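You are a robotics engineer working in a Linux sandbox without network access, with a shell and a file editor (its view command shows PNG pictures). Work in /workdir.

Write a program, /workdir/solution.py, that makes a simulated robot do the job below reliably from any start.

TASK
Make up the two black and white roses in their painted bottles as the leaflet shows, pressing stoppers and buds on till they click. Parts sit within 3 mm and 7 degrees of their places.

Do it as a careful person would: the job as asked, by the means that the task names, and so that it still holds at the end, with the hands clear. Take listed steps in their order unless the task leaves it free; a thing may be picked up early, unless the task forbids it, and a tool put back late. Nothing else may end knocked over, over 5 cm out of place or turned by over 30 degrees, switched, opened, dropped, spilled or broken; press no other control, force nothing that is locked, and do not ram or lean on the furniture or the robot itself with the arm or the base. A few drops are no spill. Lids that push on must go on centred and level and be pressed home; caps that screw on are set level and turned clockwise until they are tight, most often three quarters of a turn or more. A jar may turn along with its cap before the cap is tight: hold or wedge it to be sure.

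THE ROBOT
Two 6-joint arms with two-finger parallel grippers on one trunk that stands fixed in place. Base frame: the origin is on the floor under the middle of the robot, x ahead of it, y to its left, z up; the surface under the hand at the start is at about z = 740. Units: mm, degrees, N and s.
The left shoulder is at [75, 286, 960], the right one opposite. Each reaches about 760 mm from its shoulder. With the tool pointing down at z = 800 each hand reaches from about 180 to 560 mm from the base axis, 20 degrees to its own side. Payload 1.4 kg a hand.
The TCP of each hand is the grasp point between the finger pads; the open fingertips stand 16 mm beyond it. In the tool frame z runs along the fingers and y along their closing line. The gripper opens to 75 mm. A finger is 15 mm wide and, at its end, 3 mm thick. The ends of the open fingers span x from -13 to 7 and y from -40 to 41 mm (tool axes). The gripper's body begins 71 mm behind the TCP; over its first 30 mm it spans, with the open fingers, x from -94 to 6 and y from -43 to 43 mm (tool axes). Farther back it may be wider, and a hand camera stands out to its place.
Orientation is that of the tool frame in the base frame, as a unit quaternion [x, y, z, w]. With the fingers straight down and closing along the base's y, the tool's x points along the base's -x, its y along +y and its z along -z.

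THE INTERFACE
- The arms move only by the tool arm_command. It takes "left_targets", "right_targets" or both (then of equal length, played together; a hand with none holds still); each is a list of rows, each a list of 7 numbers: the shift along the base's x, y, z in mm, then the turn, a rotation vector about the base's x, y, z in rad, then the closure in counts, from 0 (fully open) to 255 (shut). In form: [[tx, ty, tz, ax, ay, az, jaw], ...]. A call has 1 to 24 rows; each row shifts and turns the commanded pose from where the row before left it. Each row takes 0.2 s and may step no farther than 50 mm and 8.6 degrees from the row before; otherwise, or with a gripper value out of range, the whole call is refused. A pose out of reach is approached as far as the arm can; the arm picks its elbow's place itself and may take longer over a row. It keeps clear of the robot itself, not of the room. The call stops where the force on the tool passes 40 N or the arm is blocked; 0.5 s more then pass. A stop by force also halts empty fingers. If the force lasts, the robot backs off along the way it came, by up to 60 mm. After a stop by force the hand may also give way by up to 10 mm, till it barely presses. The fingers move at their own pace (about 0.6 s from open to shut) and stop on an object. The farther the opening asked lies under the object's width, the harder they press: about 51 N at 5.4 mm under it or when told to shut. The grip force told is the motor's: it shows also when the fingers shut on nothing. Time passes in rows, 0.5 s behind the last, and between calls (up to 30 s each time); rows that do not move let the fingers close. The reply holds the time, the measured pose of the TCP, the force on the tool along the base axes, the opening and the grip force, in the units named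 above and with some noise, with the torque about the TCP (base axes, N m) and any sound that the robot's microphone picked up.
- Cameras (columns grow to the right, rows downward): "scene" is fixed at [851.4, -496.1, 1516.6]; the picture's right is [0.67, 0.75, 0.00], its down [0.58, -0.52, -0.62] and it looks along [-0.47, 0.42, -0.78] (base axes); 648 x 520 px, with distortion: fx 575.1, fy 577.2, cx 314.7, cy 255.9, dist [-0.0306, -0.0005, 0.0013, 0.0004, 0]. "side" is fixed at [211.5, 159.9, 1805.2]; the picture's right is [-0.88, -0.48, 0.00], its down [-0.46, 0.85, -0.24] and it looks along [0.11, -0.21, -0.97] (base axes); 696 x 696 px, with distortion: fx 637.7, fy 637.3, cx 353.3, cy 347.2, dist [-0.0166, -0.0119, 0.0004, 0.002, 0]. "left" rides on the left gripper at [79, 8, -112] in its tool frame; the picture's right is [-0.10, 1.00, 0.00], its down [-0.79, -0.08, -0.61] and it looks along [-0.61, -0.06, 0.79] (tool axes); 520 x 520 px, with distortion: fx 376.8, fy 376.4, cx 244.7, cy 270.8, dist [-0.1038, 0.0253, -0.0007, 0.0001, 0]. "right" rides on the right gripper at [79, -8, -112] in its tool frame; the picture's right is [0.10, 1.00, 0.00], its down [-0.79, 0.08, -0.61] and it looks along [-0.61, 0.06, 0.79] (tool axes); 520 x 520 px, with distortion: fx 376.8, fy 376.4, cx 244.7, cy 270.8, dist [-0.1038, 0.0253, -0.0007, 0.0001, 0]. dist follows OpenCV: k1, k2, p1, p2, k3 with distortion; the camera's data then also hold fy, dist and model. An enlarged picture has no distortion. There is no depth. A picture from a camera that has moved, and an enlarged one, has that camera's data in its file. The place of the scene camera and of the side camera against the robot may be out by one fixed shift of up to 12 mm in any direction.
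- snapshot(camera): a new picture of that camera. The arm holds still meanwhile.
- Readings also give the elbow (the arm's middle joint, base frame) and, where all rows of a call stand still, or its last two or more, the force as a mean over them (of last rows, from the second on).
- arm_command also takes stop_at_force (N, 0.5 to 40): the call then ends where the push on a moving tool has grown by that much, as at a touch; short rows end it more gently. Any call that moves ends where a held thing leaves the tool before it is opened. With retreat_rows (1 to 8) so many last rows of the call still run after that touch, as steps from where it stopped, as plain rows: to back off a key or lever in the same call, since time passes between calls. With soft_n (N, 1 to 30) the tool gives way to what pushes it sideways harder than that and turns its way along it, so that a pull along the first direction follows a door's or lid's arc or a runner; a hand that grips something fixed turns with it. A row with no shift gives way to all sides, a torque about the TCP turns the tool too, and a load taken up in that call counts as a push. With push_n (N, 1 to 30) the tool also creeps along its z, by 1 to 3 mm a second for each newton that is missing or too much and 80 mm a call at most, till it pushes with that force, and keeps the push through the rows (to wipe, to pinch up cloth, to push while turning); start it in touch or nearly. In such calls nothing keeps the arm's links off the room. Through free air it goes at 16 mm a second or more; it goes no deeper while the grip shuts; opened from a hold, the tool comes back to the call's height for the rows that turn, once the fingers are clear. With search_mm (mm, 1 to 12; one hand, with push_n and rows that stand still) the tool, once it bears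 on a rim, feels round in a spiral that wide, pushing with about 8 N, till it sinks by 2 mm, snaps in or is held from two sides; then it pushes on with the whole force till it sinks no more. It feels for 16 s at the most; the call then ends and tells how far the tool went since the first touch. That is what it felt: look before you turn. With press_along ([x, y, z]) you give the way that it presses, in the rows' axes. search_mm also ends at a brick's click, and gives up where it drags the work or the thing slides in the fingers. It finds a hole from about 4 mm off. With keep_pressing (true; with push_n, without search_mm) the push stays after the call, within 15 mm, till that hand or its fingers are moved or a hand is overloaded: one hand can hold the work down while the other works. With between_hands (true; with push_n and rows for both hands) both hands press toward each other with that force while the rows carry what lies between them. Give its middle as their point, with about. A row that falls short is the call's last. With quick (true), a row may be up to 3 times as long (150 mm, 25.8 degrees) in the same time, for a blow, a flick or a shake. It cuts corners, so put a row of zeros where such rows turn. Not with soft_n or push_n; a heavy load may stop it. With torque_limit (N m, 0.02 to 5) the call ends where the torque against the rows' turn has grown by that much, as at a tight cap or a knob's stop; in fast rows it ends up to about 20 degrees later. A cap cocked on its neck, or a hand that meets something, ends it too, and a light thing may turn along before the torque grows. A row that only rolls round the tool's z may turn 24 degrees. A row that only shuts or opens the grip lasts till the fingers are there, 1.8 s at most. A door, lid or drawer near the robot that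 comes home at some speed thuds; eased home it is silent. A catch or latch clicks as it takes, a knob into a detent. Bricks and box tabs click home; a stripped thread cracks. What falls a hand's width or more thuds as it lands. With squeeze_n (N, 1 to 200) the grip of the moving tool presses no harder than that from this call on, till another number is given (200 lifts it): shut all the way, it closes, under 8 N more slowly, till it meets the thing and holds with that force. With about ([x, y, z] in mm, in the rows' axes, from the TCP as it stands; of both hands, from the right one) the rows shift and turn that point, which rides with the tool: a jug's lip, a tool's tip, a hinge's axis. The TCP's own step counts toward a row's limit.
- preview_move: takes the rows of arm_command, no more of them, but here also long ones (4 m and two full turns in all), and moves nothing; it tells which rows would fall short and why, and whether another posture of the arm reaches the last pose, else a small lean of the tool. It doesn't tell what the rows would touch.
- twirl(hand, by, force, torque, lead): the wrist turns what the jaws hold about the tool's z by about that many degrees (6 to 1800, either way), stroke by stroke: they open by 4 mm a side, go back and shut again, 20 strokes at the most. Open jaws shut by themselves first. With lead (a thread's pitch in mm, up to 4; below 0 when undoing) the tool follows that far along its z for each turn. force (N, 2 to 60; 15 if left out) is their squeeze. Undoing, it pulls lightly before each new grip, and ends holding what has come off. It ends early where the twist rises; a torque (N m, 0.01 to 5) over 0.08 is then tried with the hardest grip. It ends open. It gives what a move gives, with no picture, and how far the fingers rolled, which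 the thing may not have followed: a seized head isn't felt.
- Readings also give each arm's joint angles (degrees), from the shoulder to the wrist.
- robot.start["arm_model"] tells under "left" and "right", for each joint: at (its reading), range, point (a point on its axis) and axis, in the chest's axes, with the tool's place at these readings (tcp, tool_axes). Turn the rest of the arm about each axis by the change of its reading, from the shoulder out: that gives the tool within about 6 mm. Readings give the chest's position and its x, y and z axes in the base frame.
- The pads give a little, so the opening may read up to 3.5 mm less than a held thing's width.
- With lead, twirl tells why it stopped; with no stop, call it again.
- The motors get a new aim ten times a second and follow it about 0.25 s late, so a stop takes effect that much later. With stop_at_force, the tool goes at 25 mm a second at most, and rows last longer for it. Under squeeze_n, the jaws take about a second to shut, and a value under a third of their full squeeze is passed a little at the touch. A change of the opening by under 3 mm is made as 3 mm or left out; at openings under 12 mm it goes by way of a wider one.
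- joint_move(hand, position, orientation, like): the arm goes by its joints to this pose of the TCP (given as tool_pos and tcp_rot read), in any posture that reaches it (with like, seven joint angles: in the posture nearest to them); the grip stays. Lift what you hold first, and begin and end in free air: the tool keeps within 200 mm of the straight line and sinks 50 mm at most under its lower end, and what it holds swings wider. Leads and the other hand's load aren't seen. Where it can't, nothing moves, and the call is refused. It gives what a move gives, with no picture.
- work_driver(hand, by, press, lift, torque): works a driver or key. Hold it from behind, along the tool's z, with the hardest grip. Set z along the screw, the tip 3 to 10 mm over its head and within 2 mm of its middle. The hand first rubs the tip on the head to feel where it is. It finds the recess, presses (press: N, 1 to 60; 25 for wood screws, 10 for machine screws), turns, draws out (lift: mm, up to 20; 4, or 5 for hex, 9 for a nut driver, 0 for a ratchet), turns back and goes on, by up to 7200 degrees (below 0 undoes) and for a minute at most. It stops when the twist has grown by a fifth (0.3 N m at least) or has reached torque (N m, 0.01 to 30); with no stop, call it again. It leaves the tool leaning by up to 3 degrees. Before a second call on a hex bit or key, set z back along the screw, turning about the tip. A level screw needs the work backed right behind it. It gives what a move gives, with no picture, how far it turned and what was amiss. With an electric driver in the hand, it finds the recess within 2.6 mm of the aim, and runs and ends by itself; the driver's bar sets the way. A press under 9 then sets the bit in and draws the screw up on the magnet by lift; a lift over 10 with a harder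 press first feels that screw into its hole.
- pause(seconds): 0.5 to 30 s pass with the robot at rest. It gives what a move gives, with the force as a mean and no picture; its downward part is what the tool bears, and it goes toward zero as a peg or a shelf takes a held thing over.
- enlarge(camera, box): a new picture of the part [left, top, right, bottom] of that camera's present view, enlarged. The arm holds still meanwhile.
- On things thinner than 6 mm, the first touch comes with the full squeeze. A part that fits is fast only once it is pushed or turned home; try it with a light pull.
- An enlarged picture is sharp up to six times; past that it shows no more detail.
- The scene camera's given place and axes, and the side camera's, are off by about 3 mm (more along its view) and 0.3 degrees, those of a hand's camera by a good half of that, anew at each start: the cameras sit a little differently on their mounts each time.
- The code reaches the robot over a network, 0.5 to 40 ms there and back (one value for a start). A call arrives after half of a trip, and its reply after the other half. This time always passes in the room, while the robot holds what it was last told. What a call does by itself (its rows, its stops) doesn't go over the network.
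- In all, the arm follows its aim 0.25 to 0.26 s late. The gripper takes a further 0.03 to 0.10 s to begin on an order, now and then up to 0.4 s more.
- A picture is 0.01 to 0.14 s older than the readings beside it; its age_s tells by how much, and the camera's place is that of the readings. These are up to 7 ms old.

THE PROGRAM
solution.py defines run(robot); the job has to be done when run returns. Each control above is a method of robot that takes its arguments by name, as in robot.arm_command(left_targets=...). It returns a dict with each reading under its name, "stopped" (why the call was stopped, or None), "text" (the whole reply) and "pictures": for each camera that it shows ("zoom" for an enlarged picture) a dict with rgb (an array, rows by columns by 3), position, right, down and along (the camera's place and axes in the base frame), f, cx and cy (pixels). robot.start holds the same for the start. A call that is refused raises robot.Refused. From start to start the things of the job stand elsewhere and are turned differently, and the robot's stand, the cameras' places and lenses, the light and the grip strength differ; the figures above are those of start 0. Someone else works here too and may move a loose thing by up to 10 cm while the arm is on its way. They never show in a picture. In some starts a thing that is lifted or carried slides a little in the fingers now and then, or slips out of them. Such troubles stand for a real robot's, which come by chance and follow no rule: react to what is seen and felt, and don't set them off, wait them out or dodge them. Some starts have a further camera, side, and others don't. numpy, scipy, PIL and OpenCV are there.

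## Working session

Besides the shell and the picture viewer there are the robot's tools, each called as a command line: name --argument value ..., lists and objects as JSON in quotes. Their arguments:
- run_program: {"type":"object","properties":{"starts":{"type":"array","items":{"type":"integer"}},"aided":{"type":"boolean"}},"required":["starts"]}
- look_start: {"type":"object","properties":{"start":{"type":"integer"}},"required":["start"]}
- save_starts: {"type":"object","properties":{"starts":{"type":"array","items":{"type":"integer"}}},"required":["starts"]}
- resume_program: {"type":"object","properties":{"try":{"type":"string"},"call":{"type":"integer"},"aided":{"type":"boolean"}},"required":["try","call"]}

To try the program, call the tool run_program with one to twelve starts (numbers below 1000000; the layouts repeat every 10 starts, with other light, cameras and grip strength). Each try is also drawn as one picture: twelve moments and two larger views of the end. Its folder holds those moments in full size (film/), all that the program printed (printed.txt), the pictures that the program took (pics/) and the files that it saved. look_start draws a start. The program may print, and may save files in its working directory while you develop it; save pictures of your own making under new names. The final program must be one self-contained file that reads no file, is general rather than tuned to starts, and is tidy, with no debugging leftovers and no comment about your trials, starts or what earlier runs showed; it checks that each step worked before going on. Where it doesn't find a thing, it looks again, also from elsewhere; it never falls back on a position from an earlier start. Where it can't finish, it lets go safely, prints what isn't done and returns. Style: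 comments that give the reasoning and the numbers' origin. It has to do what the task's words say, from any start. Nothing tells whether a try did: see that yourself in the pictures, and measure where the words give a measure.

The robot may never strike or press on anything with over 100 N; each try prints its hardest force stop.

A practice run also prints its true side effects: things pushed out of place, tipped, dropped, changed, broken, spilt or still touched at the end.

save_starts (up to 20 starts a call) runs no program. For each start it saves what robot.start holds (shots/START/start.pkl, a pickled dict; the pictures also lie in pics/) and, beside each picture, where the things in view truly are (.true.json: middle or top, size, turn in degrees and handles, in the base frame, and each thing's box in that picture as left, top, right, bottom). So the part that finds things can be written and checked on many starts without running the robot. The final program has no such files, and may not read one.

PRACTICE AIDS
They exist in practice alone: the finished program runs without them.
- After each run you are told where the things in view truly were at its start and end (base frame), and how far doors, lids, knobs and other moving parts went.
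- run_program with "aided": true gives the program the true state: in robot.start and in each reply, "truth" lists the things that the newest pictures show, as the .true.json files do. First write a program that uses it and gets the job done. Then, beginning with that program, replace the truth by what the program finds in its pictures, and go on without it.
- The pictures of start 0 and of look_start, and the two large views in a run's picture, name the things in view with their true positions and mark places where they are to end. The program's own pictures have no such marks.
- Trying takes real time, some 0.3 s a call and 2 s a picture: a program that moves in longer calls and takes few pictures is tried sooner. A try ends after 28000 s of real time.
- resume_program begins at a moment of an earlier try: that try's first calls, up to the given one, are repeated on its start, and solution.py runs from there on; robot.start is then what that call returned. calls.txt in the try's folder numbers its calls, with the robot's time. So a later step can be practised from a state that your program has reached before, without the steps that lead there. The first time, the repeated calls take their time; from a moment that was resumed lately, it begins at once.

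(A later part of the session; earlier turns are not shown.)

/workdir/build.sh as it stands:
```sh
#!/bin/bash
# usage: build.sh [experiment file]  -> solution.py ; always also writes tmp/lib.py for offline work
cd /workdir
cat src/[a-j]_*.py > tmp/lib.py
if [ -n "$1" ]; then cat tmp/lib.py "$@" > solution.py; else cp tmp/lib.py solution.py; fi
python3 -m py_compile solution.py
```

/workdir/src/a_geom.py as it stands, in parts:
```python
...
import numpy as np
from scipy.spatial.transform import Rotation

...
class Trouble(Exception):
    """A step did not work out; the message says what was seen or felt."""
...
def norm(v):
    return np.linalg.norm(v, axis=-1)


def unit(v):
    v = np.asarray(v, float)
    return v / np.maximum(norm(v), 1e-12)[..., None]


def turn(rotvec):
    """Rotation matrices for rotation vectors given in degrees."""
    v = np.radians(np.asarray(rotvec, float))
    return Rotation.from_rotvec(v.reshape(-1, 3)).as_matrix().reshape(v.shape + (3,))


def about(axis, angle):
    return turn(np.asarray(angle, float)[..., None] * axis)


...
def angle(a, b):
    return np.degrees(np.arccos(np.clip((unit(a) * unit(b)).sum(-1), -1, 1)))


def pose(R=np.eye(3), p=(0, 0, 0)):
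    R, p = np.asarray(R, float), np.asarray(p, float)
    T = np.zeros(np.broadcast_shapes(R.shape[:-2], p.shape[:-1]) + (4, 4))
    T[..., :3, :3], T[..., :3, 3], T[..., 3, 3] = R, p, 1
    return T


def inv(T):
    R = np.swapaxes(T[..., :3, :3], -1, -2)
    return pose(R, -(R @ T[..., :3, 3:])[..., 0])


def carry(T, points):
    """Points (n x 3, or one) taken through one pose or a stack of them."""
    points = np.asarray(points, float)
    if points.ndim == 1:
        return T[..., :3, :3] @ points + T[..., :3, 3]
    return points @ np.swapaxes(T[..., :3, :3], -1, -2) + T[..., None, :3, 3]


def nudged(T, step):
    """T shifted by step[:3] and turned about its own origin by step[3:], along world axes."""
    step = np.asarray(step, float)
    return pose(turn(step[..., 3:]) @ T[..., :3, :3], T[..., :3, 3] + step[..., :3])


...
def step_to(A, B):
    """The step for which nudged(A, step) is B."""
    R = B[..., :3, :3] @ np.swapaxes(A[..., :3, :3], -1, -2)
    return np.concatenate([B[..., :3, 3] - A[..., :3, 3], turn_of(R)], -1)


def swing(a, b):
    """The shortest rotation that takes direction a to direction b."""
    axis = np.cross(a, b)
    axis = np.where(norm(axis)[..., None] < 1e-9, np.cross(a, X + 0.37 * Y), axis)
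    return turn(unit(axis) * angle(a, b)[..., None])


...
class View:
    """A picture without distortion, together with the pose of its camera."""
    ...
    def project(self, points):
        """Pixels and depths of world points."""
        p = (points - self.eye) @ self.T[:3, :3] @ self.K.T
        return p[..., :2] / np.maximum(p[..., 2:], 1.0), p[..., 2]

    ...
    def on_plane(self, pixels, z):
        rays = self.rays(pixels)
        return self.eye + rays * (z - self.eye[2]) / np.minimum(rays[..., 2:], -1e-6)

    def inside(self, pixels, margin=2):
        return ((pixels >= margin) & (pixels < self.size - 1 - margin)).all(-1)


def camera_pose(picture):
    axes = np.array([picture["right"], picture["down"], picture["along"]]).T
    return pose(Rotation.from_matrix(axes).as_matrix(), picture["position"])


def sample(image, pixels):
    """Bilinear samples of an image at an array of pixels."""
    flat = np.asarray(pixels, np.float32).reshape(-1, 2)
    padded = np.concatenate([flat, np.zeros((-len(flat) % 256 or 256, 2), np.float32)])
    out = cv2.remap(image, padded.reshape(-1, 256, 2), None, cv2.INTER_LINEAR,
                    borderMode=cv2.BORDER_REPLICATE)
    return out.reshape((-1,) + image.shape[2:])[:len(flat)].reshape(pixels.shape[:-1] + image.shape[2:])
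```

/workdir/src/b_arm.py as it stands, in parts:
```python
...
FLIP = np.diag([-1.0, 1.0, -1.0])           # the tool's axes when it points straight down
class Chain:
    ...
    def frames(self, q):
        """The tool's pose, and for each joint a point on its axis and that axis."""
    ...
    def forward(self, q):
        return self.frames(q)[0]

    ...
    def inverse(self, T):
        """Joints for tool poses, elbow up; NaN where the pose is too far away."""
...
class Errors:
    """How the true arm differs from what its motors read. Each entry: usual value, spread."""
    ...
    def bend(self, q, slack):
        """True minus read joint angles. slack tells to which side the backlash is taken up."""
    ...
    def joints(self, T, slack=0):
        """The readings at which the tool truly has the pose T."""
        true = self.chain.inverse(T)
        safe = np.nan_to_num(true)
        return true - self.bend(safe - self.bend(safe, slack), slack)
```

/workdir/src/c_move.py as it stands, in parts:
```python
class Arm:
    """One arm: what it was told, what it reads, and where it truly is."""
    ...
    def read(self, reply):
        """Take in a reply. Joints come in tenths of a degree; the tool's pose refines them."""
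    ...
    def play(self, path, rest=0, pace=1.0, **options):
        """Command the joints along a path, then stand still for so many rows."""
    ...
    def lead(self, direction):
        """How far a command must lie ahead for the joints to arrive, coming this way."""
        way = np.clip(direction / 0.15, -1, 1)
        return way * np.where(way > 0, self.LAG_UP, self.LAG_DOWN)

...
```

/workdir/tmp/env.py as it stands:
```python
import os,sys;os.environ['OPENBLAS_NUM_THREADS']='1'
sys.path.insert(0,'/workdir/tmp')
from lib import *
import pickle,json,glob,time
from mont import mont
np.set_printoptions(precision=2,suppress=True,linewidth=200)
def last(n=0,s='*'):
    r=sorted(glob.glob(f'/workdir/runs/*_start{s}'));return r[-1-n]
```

View /workdir/tmp/a.png

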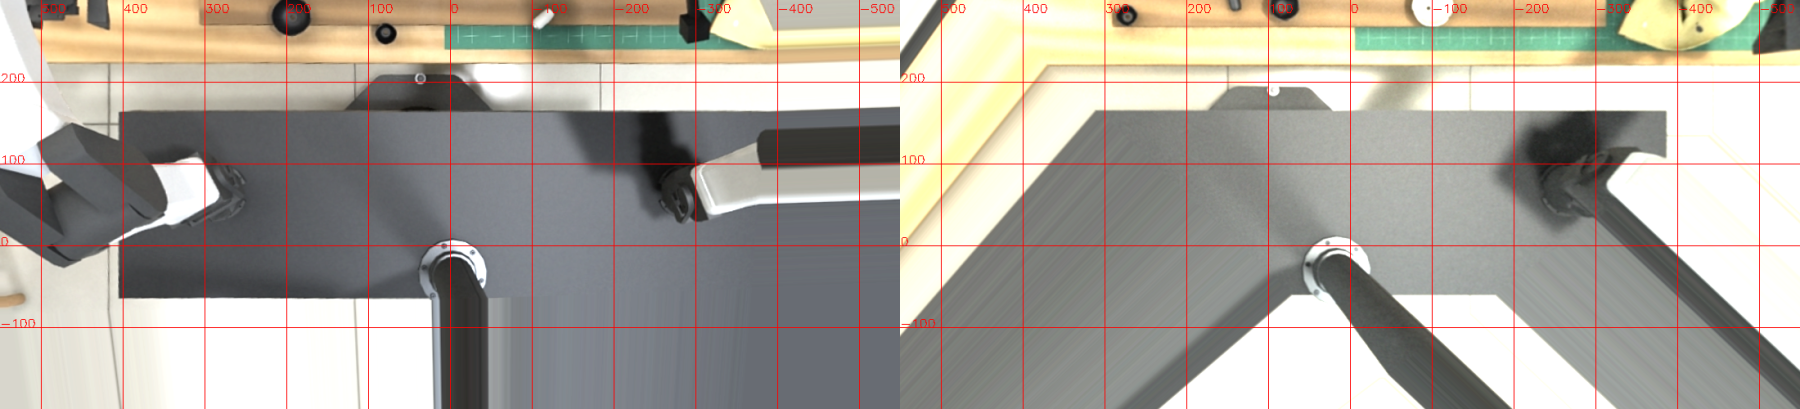

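```bash
cd /workdir
sed -i 's/^from scipy.spatial.transform import Rotation/from scipy.spatial import ConvexHull\nfrom scipy.spatial.transform import Rotation/' src/a_geom.py
cat > src/d_solid.py <<'E'

# --------------------------------------------------------------------------------------
# Solids, for keeping clear of things and for knowing what hides what.
# --------------------------------------------------------------------------------------

class Solid:
    """A convex solid, held as its corners and its bounding planes."""

    def __init__(self, corners, planes=None):
        self.corners = np.asarray(corners, float)
        if planes is None:
            planes = ConvexHull(self.corners).equations
            planes = planes[np.unique(planes.round(3), axis=0, return_index=True)[1]]
        self.planes = planes
        self.low, self.high = self.corners.min(0), self.corners.max(0)

    def at(self, T):
        return Solid(carry(T, self.corners), self.planes @ inv(T))

    def distance(self, points):
        """Signed distance; beside an edge it is on the short side, which is the safe one."""
        return (points @ self.planes[:, :3].T + self.planes[:, 3]).max(-1)

    def hides(self, eye, points, margin=0.0):
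        """Which lines of sight pass through the solid, grown by the margin."""
        start = self.planes[:, :3] @ eye + self.planes[:, 3] - margin
        slope = (points - eye) @ self.planes[:, :3].T
        cut = -start / np.where(np.abs(slope) < 1e-9, 1e-9, slope)
        enter = np.where(slope < -1e-9, cut, 0).max(-1)
        leave = np.where(slope >= -1e-9, cut, 1).min(-1)
        return np.maximum(enter, 0) < np.minimum(leave, 1)


def box(xs, ys, zs):
    return Solid(list(itertools.product(xs, ys, zs)))


def ring(radius, z, count=12, centre=(0, 0)):
    around = np.linspace(0, 2 * np.pi, count, endpoint=False)
    return np.c_[centre[0] + radius * np.cos(around), centre[1] + radius * np.sin(around), np.full(count, z)]


def turned(profile, centre=(0, 0), count=12):
    """The convex solid of revolution round z through the (radius, z) pairs."""
    return Solid(np.vstack([ring(r, z, count, centre) for r, z in profile]))


def clearance(solids, points, radii, far=30.0):
    """The least gap (up to far) between any solid and spheres; points: (..., spheres, 3)."""
    flat = points.reshape(-1, 3)
    reach = np.broadcast_to(radii, points.shape[:-1]).ravel()
    gap = np.full(len(flat), far)
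    if len(flat):
        x, y, z = np.ascontiguousarray(flat.T)
        pad = far + np.max(radii)
        low, high = flat.min(0) - pad, flat.max(0) + pad
        for solid in solids:
            if (solid.low > high).any() or (solid.high < low).any():
                continue
            a, b = solid.low - pad, solid.high + pad
            near = np.flatnonzero((z < b[2]) & (z > a[2]) & (y > a[1]) & (y < b[1]) & (x > a[0]) & (x < b[0]))
            gap[near] = np.minimum(gap[near], solid.distance(flat[near]) - reach[near])
    return gap.reshape(points.shape[:-1]).min(-1)


# The gripper in its tool frame, measured in the other hand's pictures. A finger is a
# triangle with a straight edge on the camera's side, and it thickens toward its root.
TIP = 16.0
FINGER_DEPTH = [0, 32, 57, 75, 84]                  # from the tip
FINGER_THICK = [2.2, 7.4, 17, 24, 24]
FINGER_BACK = [-5.5, -35, -60, -94, -94]            # x of the slanted edge
FINGER_FRONT = 6.0


def finger_solids(gap):
    out = []
    for side in (1, -1):
        cuts = [[(x, side * (gap / 2 + y), TIP - d) for x in (back, FINGER_FRONT) for y in (0, thick)]
                for d, thick, back in zip(FINGER_DEPTH, FINGER_THICK, FINGER_BACK)]
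        out += [Solid(cuts[0] + cuts[1]), Solid(cuts[1] + cuts[2]), Solid(cuts[2] + cuts[3] + cuts[4])]
    return out


HAND_SOLIDS = [box((-96, 8), (-45, 45), (-97, -66)), turned([(32, -95), (32, -215)], (-44, 0))]


def hand_spheres(gap, side):
    """Spheres (x, y, z, radius) that fill the fingers, the gripper's body and its camera."""
    out = []
    for depth in (1.2, 4, 8, 13, 19, 26, 34, 43, 53, 64, 75):
        r = np.interp(depth, FINGER_DEPTH, FINGER_THICK) / 2
        back = np.interp(depth, FINGER_DEPTH, FINGER_BACK)
        for x in np.linspace(back + r, FINGER_FRONT - r, 3 if depth < 10 else 5):
            out += [(x, s * (gap / 2 + r), TIP - depth, r) for s in (1, -1)]
    out += [(x, y, -82, 19) for x in (-81, -56, -32, -7) for y in (-30, 0, 30)]
    out += [(-44, 0, z, 34) for z in (-110, -140, -170)] + [(-82, 0, -105, 18)]
    out += [(x, 4 * side, -128, 14) for x in (5, 30, 55)] + [(88, 8 * side, -123, 30)]
    return np.array(out, float)


def link_spheres(chain, q):
    """Centres (..., n, 3) and radii of spheres round the upper arm, forearm and wrist."""
    _, points, axes = chain.frames(q)
    shoulder, elbow, wrist, cross = (points[..., i, :] for i in (1, 2, 3, 4))
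    centres = [shoulder + (elbow - shoulder) * t for t in (0.5, 0.75)]
    centres += [elbow + (wrist - elbow) * t for t in np.linspace(0, 1, 6)]
    centres += [(wrist + cross) / 2, cross + 45 * chain.side * axes[..., 4, :]]
    return np.stack(centres, -2), np.array([42, 42, 62, 58, 52, 48, 45, 45, 48, 42.0])


# The robot's own shelf and post.
TRUNK = [box((-70, 168), (-405, 405), (840, 897)), box((-70, 110), (-90, 90), (0, 840)),
         turned([(32, 890), (32, 1900)], (-30, 0))]

E
cat > src/e_plan.py <<'E'

# --------------------------------------------------------------------------------------
# Free space and paths.
# --------------------------------------------------------------------------------------

class Space:
    """What one arm, with a given opening and load, has to keep clear of."""

    SPARE = 3.0         # degrees kept from the joints' ends: a command runs ahead of its joint

    def __init__(self, arm, solids, other=None, gap=None, load=None):
        self.arm, self.solids = arm, TRUNK + list(solids)
        self.hand = hand_spheres(arm.gap if gap is None else gap, arm.side)
        if load is not None:
            self.hand = np.vstack([self.hand, np.c_[load, np.full(len(load), 1.0)]])
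        self.other = None if other is None else Space(other, []).spheres(other.q)

    def spheres(self, q):
        errors = self.arm.errors
        true = q + errors.bend(q, 0)
        links, radii = link_spheres(errors.chain, true)
        hand = carry(errors.chain.forward(true), self.hand[:, :3])
        return np.concatenate([hand, links], -2), np.r_[self.hand[:, 3], radii]

    def within_limits(self, q):
        low, high = self.arm.limits.T
        with np.errstate(invalid="ignore"):
            # With the elbow nearly straight, small moves of the tool need big ones of the joints.
            return ((q > low + self.SPARE) & (q < high - self.SPARE)).all(-1) & (q[..., 2] > 27)

    def gaps(self, q, far=30.0):
        """The clearance in each of the postures q (n x 6); -99 where the joints cannot go."""
        out = np.full(len(q), -99.0)
        valid = np.flatnonzero(self.within_limits(q))
        for rows in np.array_split(valid, len(valid) // 400 + 1) if len(valid) else []:
            points, radii = self.spheres(q[rows])
            out[rows] = clearance(self.solids, points, radii, far)
            if self.other is not None:
                out[rows] = np.minimum(out[rows], self.gaps_to_other(points, radii))
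        return out

    def gaps_to_other(self, points, radii):
        centres, sizes = self.other
        near = ((centres > points.min((0, 1)) - 150) & (centres < points.max((0, 1)) + 150)).all(1)
        if not near.any():
            return np.inf
        # Every other sphere will do, for the arms keep 12 mm more from each other than from things.
        points, radii = points[:, ::-2], radii[::-2]
        centres, sizes = centres[near][::-2], sizes[near][::-2]
        square = (points ** 2).sum(-1)[..., None] + (centres ** 2).sum(-1) - 2 * points @ centres.T
        return (np.sqrt(np.maximum(square, 0)) - sizes - radii[:, None]).min((1, 2)) - 12

    def line(self, a, b):
        """Postures from a to b, so close together that no point of the hand moves over some 10 mm."""
        sweep = np.abs(b - a) @ [8, 8, 7, 4, 3, 2]
        return np.linspace(a, b, int(sweep / 14) + 2)

    def path(self, goal, margin=14.0):
        """Waypoints to the goal: a straight line of the joints if that is free, else two random trees."""
        start = self.arm.q
        low, high = self.arm.limits.T
        start = np.clip(start, low + self.SPARE + 0.1, high - self.SPARE - 0.1)
        start[2] = max(start[2], 27.1)
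        ends = np.array([start, goal])
        end_gaps = self.gaps(ends)

        def free_part(a, b):
            """The free postures from a toward b. Near its ends a path may be as tight as they are."""
            line = self.line(a, b)
            away = np.abs(line[:, None] - ends) @ [8, 8, 7, 4, 3, 2]
            need = np.minimum(margin, (end_gaps - 0.5 + 0.1 * away).min(1))
            blocked = np.flatnonzero(self.gaps(line, margin + 1) < need)
            return (line, True) if not len(blocked) else (line[:blocked[0]], False)

        if end_gaps[1] < -50:
            raise Trouble("the %s arm cannot reach that far" % self.arm.name)
        if free_part(start, goal)[1]:
            return [goal]
        rng = np.random.default_rng(0)
        trees = [[[start]], [[goal]]]
        for count in range(600):
            own, far = trees[count % 2], trees[1 - count % 2]
            aim = start + (goal - start) * rng.uniform() + rng.normal([0, -10, -8, 5, 0, 0], [18, 15, 18, 20, 20, 25])
            branch = min(own, key=lambda b: norm(b[-1] - aim))
            line, _ = free_part(branch[-1], aim)
            if len(line) < 5:
                continue
            own.append(branch + [line[-3]])
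            match = min(far, key=lambda b: norm(b[-1] - own[-1][-1]))
            if free_part(own[-1][-1], match[-1])[1]:
                way = own[-1] + match[::-1]
                way = way[::-1] if count % 2 else way
                short = [0]
                while short[-1] < len(way) - 1:
                    i = short[-1]
                    short.append(next(j for j in range(len(way) - 1, i, -1) if j == i + 1 or free_part(way[i], way[j])[1]))
                return [way[i] for i in short[1:]]
        raise Trouble("no free path for the %s arm" % self.arm.name)

E
cat > src/f_calib.py <<'E'

# --------------------------------------------------------------------------------------
# Calibration. The hands truly lie millimetres and degrees from where they are read, but the
# difference is a smooth function of the joints (see Errors). It is found by following
# features of the bench through the hands' pictures.
# --------------------------------------------------------------------------------------

def feature_tracks(views):
    """Features seen in three views or more, as arrays of view, track and pixel."""
    sift = cv2.SIFT_create(700, contrastThreshold=0.012, enable_precise_upscale=True)
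    found = []
    for view in views:
        keys, codes = sift.detectAndCompute(cv2.cvtColor(view.rgb, cv2.COLOR_RGB2GRAY), view.open_mask())
        pixels = np.array([key.pt for key in keys]).reshape(-1, 2)
        spots = view.on_plane(pixels, 760)
        keep = (spots[:, 0] > 230) & (spots[:, 0] < 1000) & (np.abs(spots[:, 1]) < 700)
        codes = np.zeros((0, 128), np.float32) if codes is None else codes[keep]
        found.append((pixels[keep], np.sqrt(codes / codes.sum(1, keepdims=True)), spots[keep, :2]))
    parent = {}

    def root(node):
        while parent.setdefault(node, node) != node:
            node = parent[node]
        return node

    for i, j in itertools.combinations(range(len(views)), 2):
        (pa, ca, sa), (pb, cb, sb) = found[i], found[j]
        if min(len(pa), len(pb)) < 14:
            continue
        # Uncalibrated, the two rays of one feature meet the bench some centimetres apart.
        apart = (sa ** 2).sum(1)[:, None] + (sb ** 2).sum(1) - 2 * sa @ sb.T
        like = np.where(apart < 130 ** 2, ca @ cb.T, 0)
        best, (second, first) = like.argmax(1), np.partition(like, -2, axis=1)[:, -2:].T
        good = (1 - first < 0.55 * (1 - second)) & (first > 0.87) & (like.argmax(0)[best] == np.arange(len(pa)))
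        pairs = np.flatnonzero(good)
        if len(pairs) >= 14:
            _, agree = cv2.findFundamentalMat(pa[pairs], pb[best[pairs]], cv2.USAC_DEFAULT, 1.0, 0.99, 500)
            if agree is not None and agree.sum() >= 12:
                for a in pairs[agree.ravel() > 0]:
                    parent[root((i, a))] = root((j, best[a]))
    tracks = {}
    for node in list(parent):
        tracks.setdefault(root(node), []).append(node)
    tracks = [t for t in tracks.values() if len(t) >= 3 and len({v for v, _ in t}) == len(t)]
    if len(tracks) < 100:
        raise Trouble("too few features of the bench to calibrate the arms")
    rows = [(v, k, *found[v][0][n]) for k, track in enumerate(tracks) for v, n in track]
    rows = np.array(rows)
    return rows[:, 0].astype(int), rows[:, 1].astype(int), rows[:, 2:]


def flat_patch(points, slope, tolerance, within):
    """The biggest set of points on one plane of about that slope (degrees); its mask and normal."""
    rng = np.random.default_rng(0)
    a, b, c = points[rng.integers(len(points), size=(3, 1500))]
    normals = unit(np.cross(b - a, c - a))
    normals *= np.where(normals[:, 2:] < 0, -1, 1)
    on = np.abs(normals @ points.T - (normals * a).sum(1)[:, None]) < tolerance
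    on &= (np.abs(angle(normals, Z) - slope) < within)[:, None] & (norm(normals) > 0.5)[:, None]
    on = on[on.sum(1).argmax()]
    if on.sum() < 12:
        return on, None
    normal = np.linalg.svd(points[on] - points[on].mean(0), full_matrices=False)[2][2]
    return on, normal * np.sign(normal[2])


def adjust(arms, views, tracks):
    """Bundle adjustment of the cameras' poses, tied to the arms' models. Returns the features' places."""
    which, track, pixels = tracks
    count, size = len(views), len(Errors.MEAN)
    T = np.array([view.T for view in views])
    K = np.array([view.K for view in views])[which]
    spots = np.array([views[v].on_plane(p, 765) for v, p in zip(which, pixels)])
    points = np.array([np.median(spots[track == k], 0) for k in range(track.max() + 1)])
    unmodelled = np.array([0.35] * 3 + [0.06] * 3)      # what the model leaves over: mm, degrees
    for step in range(30):
        offset = points[track] - T[which, :3, 3]
        seen = np.einsum("nij,nkj,nk->ni", K, T[which, :3, :3], offset)
        depth = np.maximum(seen[:, 2:], 30)
        misfit = seen[:, :2] / depth - pixels
        by_point = (K[:, :2] - (seen[:, :2] / depth)[..., None] * Z) @ np.swapaxes(T[which, :3, :3], 1, 2)
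        by_point /= depth[..., None]
        by_camera = np.concatenate([-by_point, np.radians(np.cross(by_point, offset[:, None]))], 2)
        # Wrong matches fade out as the scale of the robust weight shrinks to the pixel noise.
        weight = 1 / (1 + (misfit ** 2).sum(1) / max(0.6, 30 * 0.7 ** step) ** 2) / 0.5 ** 2
        by_both = np.concatenate([by_camera, by_point], 2)
        blocks = np.einsum("n,nki,nkj->nij", weight, by_both, by_both)
        pulls = np.einsum("n,nki,nk->ni", weight, by_both, misfit)
        own, pull = np.zeros((count, 6, 6)), np.zeros((count, 6))
        firm, drag = np.tile(1e-4 * np.eye(3), (len(points), 1, 1)), np.zeros((len(points), 3))
        link = np.zeros((len(points), count, 6, 3))
        np.add.at(own, which, blocks[:, :6, :6])
        np.add.at(pull, which, pulls[:, :6])
        np.add.at(firm, track, blocks[:, 6:, 6:])
        np.add.at(drag, track, pulls[:, 6:])
        link[track, which] = blocks[:, :6, 6:]
        link, soft = link.reshape(len(points), -1, 3), np.linalg.inv(firm)
        H, g = np.zeros((6 * count + 2 * size,) * 2), np.zeros(6 * count + 2 * size)
        H[:6 * count, :6 * count] = block_diag(*own) - np.tensordot(link @ soft, link, ([0, 2], [0, 2]))
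        g[:6 * count] = pull.ravel() - np.einsum("pij,pj->i", link @ soft, drag)
        for n, arm in enumerate(arms):
            mine = [i for i, view in enumerate(views) if view.arm is arm]
            q, slack = (np.array([getattr(views[i], name) for i in mine]) for name in ("q", "slack"))
            trials = arm.errors.values + np.vstack([np.zeros(size), 0.01 * np.eye(size)])
            models = [Errors(arm.side, arm.given_mount, values) for values in trials]
            gaps = np.array([step_to(m.tool(q, slack) @ m.mount, T[mine]) / unmodelled for m in models])
            rows = np.zeros((6 * len(mine) + size, len(g)))
            columns = 6 * count + n * size + np.arange(size)
            rows[:-size, columns] = (gaps[1:] - gaps[0]).reshape(size, -1).T / 0.01
            rows[np.arange(6 * len(mine)), (6 * np.array(mine)[:, None] + np.arange(6)).ravel()] = \
                np.tile(1 / unmodelled, len(mine))
            rows[-size:, columns] = np.diag(1 / Errors.SPREAD)
            H += rows.T @ rows
            g += rows.T @ np.r_[gaps[0].ravel(), (arm.errors.values - Errors.MEAN) / Errors.SPREAD]
        change = -np.linalg.solve(H, g)
        T = nudged(T, change[:6 * count].reshape(-1, 6))
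        points -= np.einsum("pij,pj->pi", soft, drag + change[:6 * count] @ link)
        for arm, part in zip(arms, change[6 * count:].reshape(2, size)):
            arm.errors = Errors(arm.side, arm.given_mount, arm.errors.values + part)
    for view, placed in zip(views, T):
        view.T = placed
    sound = np.bincount(track[norm(misfit) < 1], minlength=len(points)) >= 3
    return points[sound & (np.trace(soft, axis1=1, axis2=2) < 3.0 ** 2)]

E
python3 - <<'E'
import re
p='/workdir/src/a_geom.py';s=open(p).read()
s=s.replace("from scipy.spatial import ConvexHull","from scipy.linalg import block_diag\nfrom scipy.spatial import ConvexHull")
s=s.replace('''    def inside(self, pixels, margin=2):
        return ((pixels >= margin) & (pixels < self.size - 1 - margin)).all(-1)
''','''    def inside(self, pixels, margin=2):
        return ((pixels >= margin) & (pixels < self.size - 1 - margin)).all(-1)

    def cover(self, solids):
        """A mask of the pixels that the solids cover."""
        mask = np.zeros(self.rgb.shape[:2], np.uint8)
        for solid in solids:
            pixels, depth = self.project(solid.corners)
            if (depth > 5).sum() >= 3:
                outline = cv2.convexHull(np.clip(pixels[depth > 5], -1e4, 1e4).astype(np.float32))
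                cv2.fillConvexPoly(mask, outline.round().astype(np.int32), 1)
        return mask

    def open_mask(self):
        """A mask of the pixels that are well clear of the robot."""
        grow = 2 * int(self.f / 60) + 1
        return 1 - cv2.dilate(self.cover(self.screens), np.ones((grow, grow), np.uint8))
''')
open(p,'w').write(s)
p='/workdir/src/c_move.py';s=open(p).read()
s=s.rstrip('\n')+'''

    def go(self, path, rest=4, **options):
        """Run along the waypoints and come to rest at the last one."""
        before = self.q if len(path) < 2 else path[-2]
        return self.play(list(path[:-1]) + [path[-1] + self.lead(path[-1] - before)], rest, **options)

    def solids(self):
        tool = self.tool
        return [solid.at(tool) for solid in finger_solids(self.gap) + HAND_SOLIDS]

    def look(self, point=None, width=None):
        """A picture from the hand's camera: all of it, or so many mm wide round a point."""
        T = self.tool @ self.errors.mount
        if point is None:
            picture = self.robot.snapshot(camera=self.name)["pictures"][self.name]
        else:
            lens, seen = self.lens, carry(inv(T), point)
            flat = seen[:2] / seen[2]
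            middle = lens["f"] * flat * (1 + lens["dist"][0] * flat @ flat) + [lens["cx"], lens["cy"]]
            size = np.array(lens["rgb"].shape[1::-1])
            # Past six times an enlargement shows no more detail.
            half = int(np.clip(lens["f"] * width / seen[2] / 2, size.min() / 12, size.min() / 2 - 2))
            middle = np.clip(middle, half, size - half - 1).astype(int)
            corners = [int(c) for c in (*(middle - half), *(middle + half))]
            picture = self.robot.enlarge(camera=self.name, box=corners)["pictures"]["zoom"]
        view = View(picture, T)
        view.arm, view.q, view.slack, view.screens = self, self.q, self.slack, self.solids()
        return view

'''
open(p,'w').write(s)
E
cat > tmp/e4.py <<'E'
import pickle,time
PARK=np.array([-25,-5,95,75,90,-25.])
def aimed(arm, target, eye, roll, off):
    along=unit(target-eye)
    inhand=unit(arm.errors.mount[:3,:3]@np.array([0,-np.tan(np.radians(off)),1]))
    R=turn(along*roll[:,None])@swing(FLIP@inhand+0*along,along)@FLIP
    return pose(R,eye-R@arm.errors.mount[:3,3])
def survey_postures(arm,space):
    out=[]
    for x,y,lean in ((250,90,12),(250,330,12),(430,90,0),(430,350,0)):
        T=pose(about(Z,-arm.side*(10 if y<200 else -15))@about(Y,lean)@FLIP,[x+40,y*arm.side,930 if x<300 else 940])
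        out.append(arm.ideal.inverse(T))
    rng=np.random.default_rng(0);n=3000
    target=np.array([440,0,770])
    eye=target+unit(rng.normal([0,arm.side*.4,1],[.6,.6,.2],(n,3)))*rng.uniform(240,380,(n,1))
    q=arm.ideal.inverse(aimed(arm,target,eye,rng.uniform(-180,180,n),14))
    q=q[space.gaps(q)>20]
    print(len(q),np.round(out),space.gaps(np.array(out)))
    for _ in range(11):
        out.append(q[norm(q[:,None]-np.array(out)).min(1).argmax()])
    order=[];here=arm.q
    while out:
        here=out.pop(int(np.argmin([np.abs(here-o).max() for o in out])));order.append(here)
    return order
def calibrate(robot):
    arms=[Arm(robot,'left'),Arm(robot,'right')]
    roof=[box((200,1200),(-900,900),(0,875)),Solid([(x,y,z) for x,z in((620,740),(770,1010),(1100,1010),(1100,740)) for y in(-350,350)])]
    views=[]
    for a,o in (arms,arms[::-1]):
        o.go(Space(o,roof,a).path(PARK),0)
        sp=Space(a,roof,o)
        for q in survey_postures(a,sp):
            a.go(sp.path(q))
            views.append(a.look())
    return arms,views
def dump(arms,views,name,**kw):
    pickle.dump(dict(start={k:v for k,v in arms[0].robot.start.items()},views=[dict(rgb=v.rgb,K=v.K,T=v.T,arm=v.arm.name,q=v.q,slack=v.slack,screens=[s.corners for s in v.screens]) for v in views],**kw),open(name,'wb'))
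E
cat > tmp/e4run.py <<'E'
def run(robot):
    t=time.time()
    arms,views=calibrate(robot)
    dump(arms,views,'survey.pkl')
    print('survey',time.time()-t);t=time.time()
    tr=feature_tracks(views);print('tracks',tr[1].max(),len(tr[1]),time.time()-t)
    P=adjust(arms,views,tr);print(len(P),time.time()-t)
    for a in arms:print(a.errors.values.round(2))
E
./build.sh tmp/e4.py tmp/e4run.py
cat > tmp/fake.py <<'E'
from env import *
class Fake:
    def __init__(s,start): s.start=start
def load(path):
    D=pickle.load(open(path,'rb'));r=Fake(D['start']);arms={n:Arm(r,n) for n in('left','right')}
    return list(arms.values()),[mkview(d,arms) for d in D['views']],D
def mkview(d,arms=None):
    v=View(dict(rgb=d['rgb'],f=d['K'][0,0],fy=d['K'][1,1],cx=d['K'][0,2],cy=d['K'][1,2]),d['T'])
    v.arm=arms[d['arm']] if arms else d['arm'];v.q=d['q'];v.slack=d['slack'];v.screens=[Solid(c) for c in d['screens']]
    return v
E
cd tmp; python3 - <<'E'
from fake import *
exec(open('e4.py').read())
s=pickle.load(open('../shots/0/start.pkl','rb'));r=Fake(s)
arms=[Arm(r,'left'),Arm(r,'right')]
roof=[box((200,1200),(-900,900),(0,875)),Solid([(x,y,z) for x,z in((620,740),(770,1010),(1100,1010),(1100,740)) for y in(-350,350)])]
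a,o=arms;t=time.time()
print(Space(o,roof,a).path(PARK),o.ideal.forward(PARK)[:3,3]);o.q=PARK
sp=Space(a,roof,o)
for q in survey_postures(a,sp):
    p=sp.path(q);a.q=q;print(q.round(),len(p),a.tool[:3,3].round(),round(time.time()-t,1))
E
```

```text
[array([-25.,  -5.,  95.,  75.,  90., -25.])] [ 292.92 -429.13 1040.56]
224 [[ 36.  28.  84.  79.  85.  26.]
 [ -9.  13. 105.  74.  89.   6.]
 [ 26.  nan  nan  nan  90.  16.]
 [ -8.  45.  51.  84.  90.   7.]] [ 30.  30. -99.  30.]Traceback (most recent call last):
  File "<stdin>", line 10, in <module>
  File "/workdir/tmp/lib.py", line 553, in path
    raise Trouble("the %s arm cannot reach that far" % self.arm.name)
lib.Trouble: the left arm cannot reach that far
```

```bash
cd /workdir && ls -la . src tmp runs && cat build.sh && wc -l src/*.py tmp/e4*.py
```

```text
.:
total 80
drwxr-xr-x  9 agent agent  4096 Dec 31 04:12 .
drwxr-xr-x 22 root  root   4096 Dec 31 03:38 ..
drwxr-xr-x  2 agent agent  4096 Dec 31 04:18 __pycache__
-rwxr-xr-x  1 agent agent   282 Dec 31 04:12 build.sh
drwxr-xr-x  2 agent agent  4096 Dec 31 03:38 pics
drwxr-xr-x 12 agent agent  4096 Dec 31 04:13 runs
drwxr-xr-x 22 agent agent  4096 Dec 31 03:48 shots
-rw-r--r--  1 agent agent 36284 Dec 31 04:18 solution.py
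drwxr-xr-x  2 agent agent  4096 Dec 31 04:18 src
drwxr-xr-x  3 agent agent  4096 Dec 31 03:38 start0
drwxr-xr-x  2 agent agent  4096 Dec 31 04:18 tmp

runs:
total 48
drwxr-xr-x 12 agent agent 4096 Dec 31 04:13 .
drwxr-xr-x  9 agent agent 4096 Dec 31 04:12 ..
drwxr-xr-x  3 agent agent 4096 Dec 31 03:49 002_start2
drwxr-xr-x  4 agent agent 4096 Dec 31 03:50 003_start0
drwxr-xr-x  4 agent agent 4096 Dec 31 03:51 004_start6
drwxr-xr-x  4 agent agent 4096 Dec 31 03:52 005_start6
drwxr-xr-x  4 agent agent 4096 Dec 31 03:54 006_start6
drwxr-xr-x  4 agent agent 4096 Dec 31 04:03 007_start1
drwxr-xr-x  4 agent agent 4096 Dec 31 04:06 007_start14
drwxr-xr-x  4 agent agent 4096 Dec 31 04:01 007_start6
drwxr-xr-x  4 agent agent 4096 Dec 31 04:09 008_start6
drwxr-xr-x  4 agent agent 4096 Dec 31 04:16 009_start6

src:
total 60
drwxr-xr-x 2 agent agent 4096 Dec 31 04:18 .
drwxr-xr-x 9 agent agent 4096 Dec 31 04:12 ..
-rw-r--r-- 1 agent agent 5648 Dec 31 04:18 a_geom.py
-rw-r--r-- 1 agent agent 6004 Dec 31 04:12 b_arm.py
-rw-r--r-- 1 agent agent 4991 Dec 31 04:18 c_move.py
-rw-r--r-- 1 agent agent 5178 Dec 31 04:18 d_solid.py
-rw-r--r-- 1 agent agent 4974 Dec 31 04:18 e_plan.py
-rw-r--r-- 1 agent agent 7287 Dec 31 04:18 f_calib.py
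-rw-r--r-- 1 agent agent 1669 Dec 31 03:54 kin0.py

tmp:
total 1992
drwxr-xr-x 2 agent agent    4096 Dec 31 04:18 .
drwxr-xr-x 9 agent agent    4096 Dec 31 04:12 ..
-rw-r--r-- 1 agent agent  798471 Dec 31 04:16 a.png
-rw-r--r-- 1 agent agent 1134819 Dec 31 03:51 b.png
-rw-r--r-- 1 agent agent    4414 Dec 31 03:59 ba.py
-rw-r--r-- 1 agent agent    2098 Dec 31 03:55 e1.py
-rw-r--r-- 1 agent agent    1733 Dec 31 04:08 e2.py
-rw-r--r-- 1 agent agent     988 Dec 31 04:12 e3.py
-rw-r--r-- 1 agent agent    1866 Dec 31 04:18 e4.py
-rw-r--r-- 1 agent agent     336 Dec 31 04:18 e4run.py
-rw-r--r-- 1 agent agent    1073 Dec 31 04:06 em.py
-rw-r--r-- 1 agent agent    2300 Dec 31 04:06 em2.py
-rw-r--r-- 1 agent agent     306 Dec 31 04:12 env.py
-rw-r--r-- 1 agent agent     509 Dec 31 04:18 fake.py
-rw-r--r-- 1 agent agent   34082 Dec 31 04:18 lib.py
-rw-r--r-- 1 agent agent     650 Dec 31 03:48 mont.py
-rw-r--r-- 1 agent agent    1214 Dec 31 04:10 ortho.py
-rw-r--r-- 1 agent agent     988 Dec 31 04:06 ramp.py
#!/bin/bash
# usage: build.sh [experiment file]  -> solution.py ; always also writes tmp/lib.py for offline work
cd /workdir
cat src/[a-j]_*.py > tmp/lib.py
if [ -n "$1" ]; then cat tmp/lib.py "$@" > solution.py; else cp tmp/lib.py solution.py; fi
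python3 -m py_compile solution.py
  158 src/a_geom.py
  108 src/b_arm.py
   97 src/c_move.py
  114 src/d_solid.py
   99 src/e_plan.py
  124 src/f_calib.py
   37 src/kin0.py
   37 tmp/e4.py
    8 tmp/e4run.py
  782 total
```

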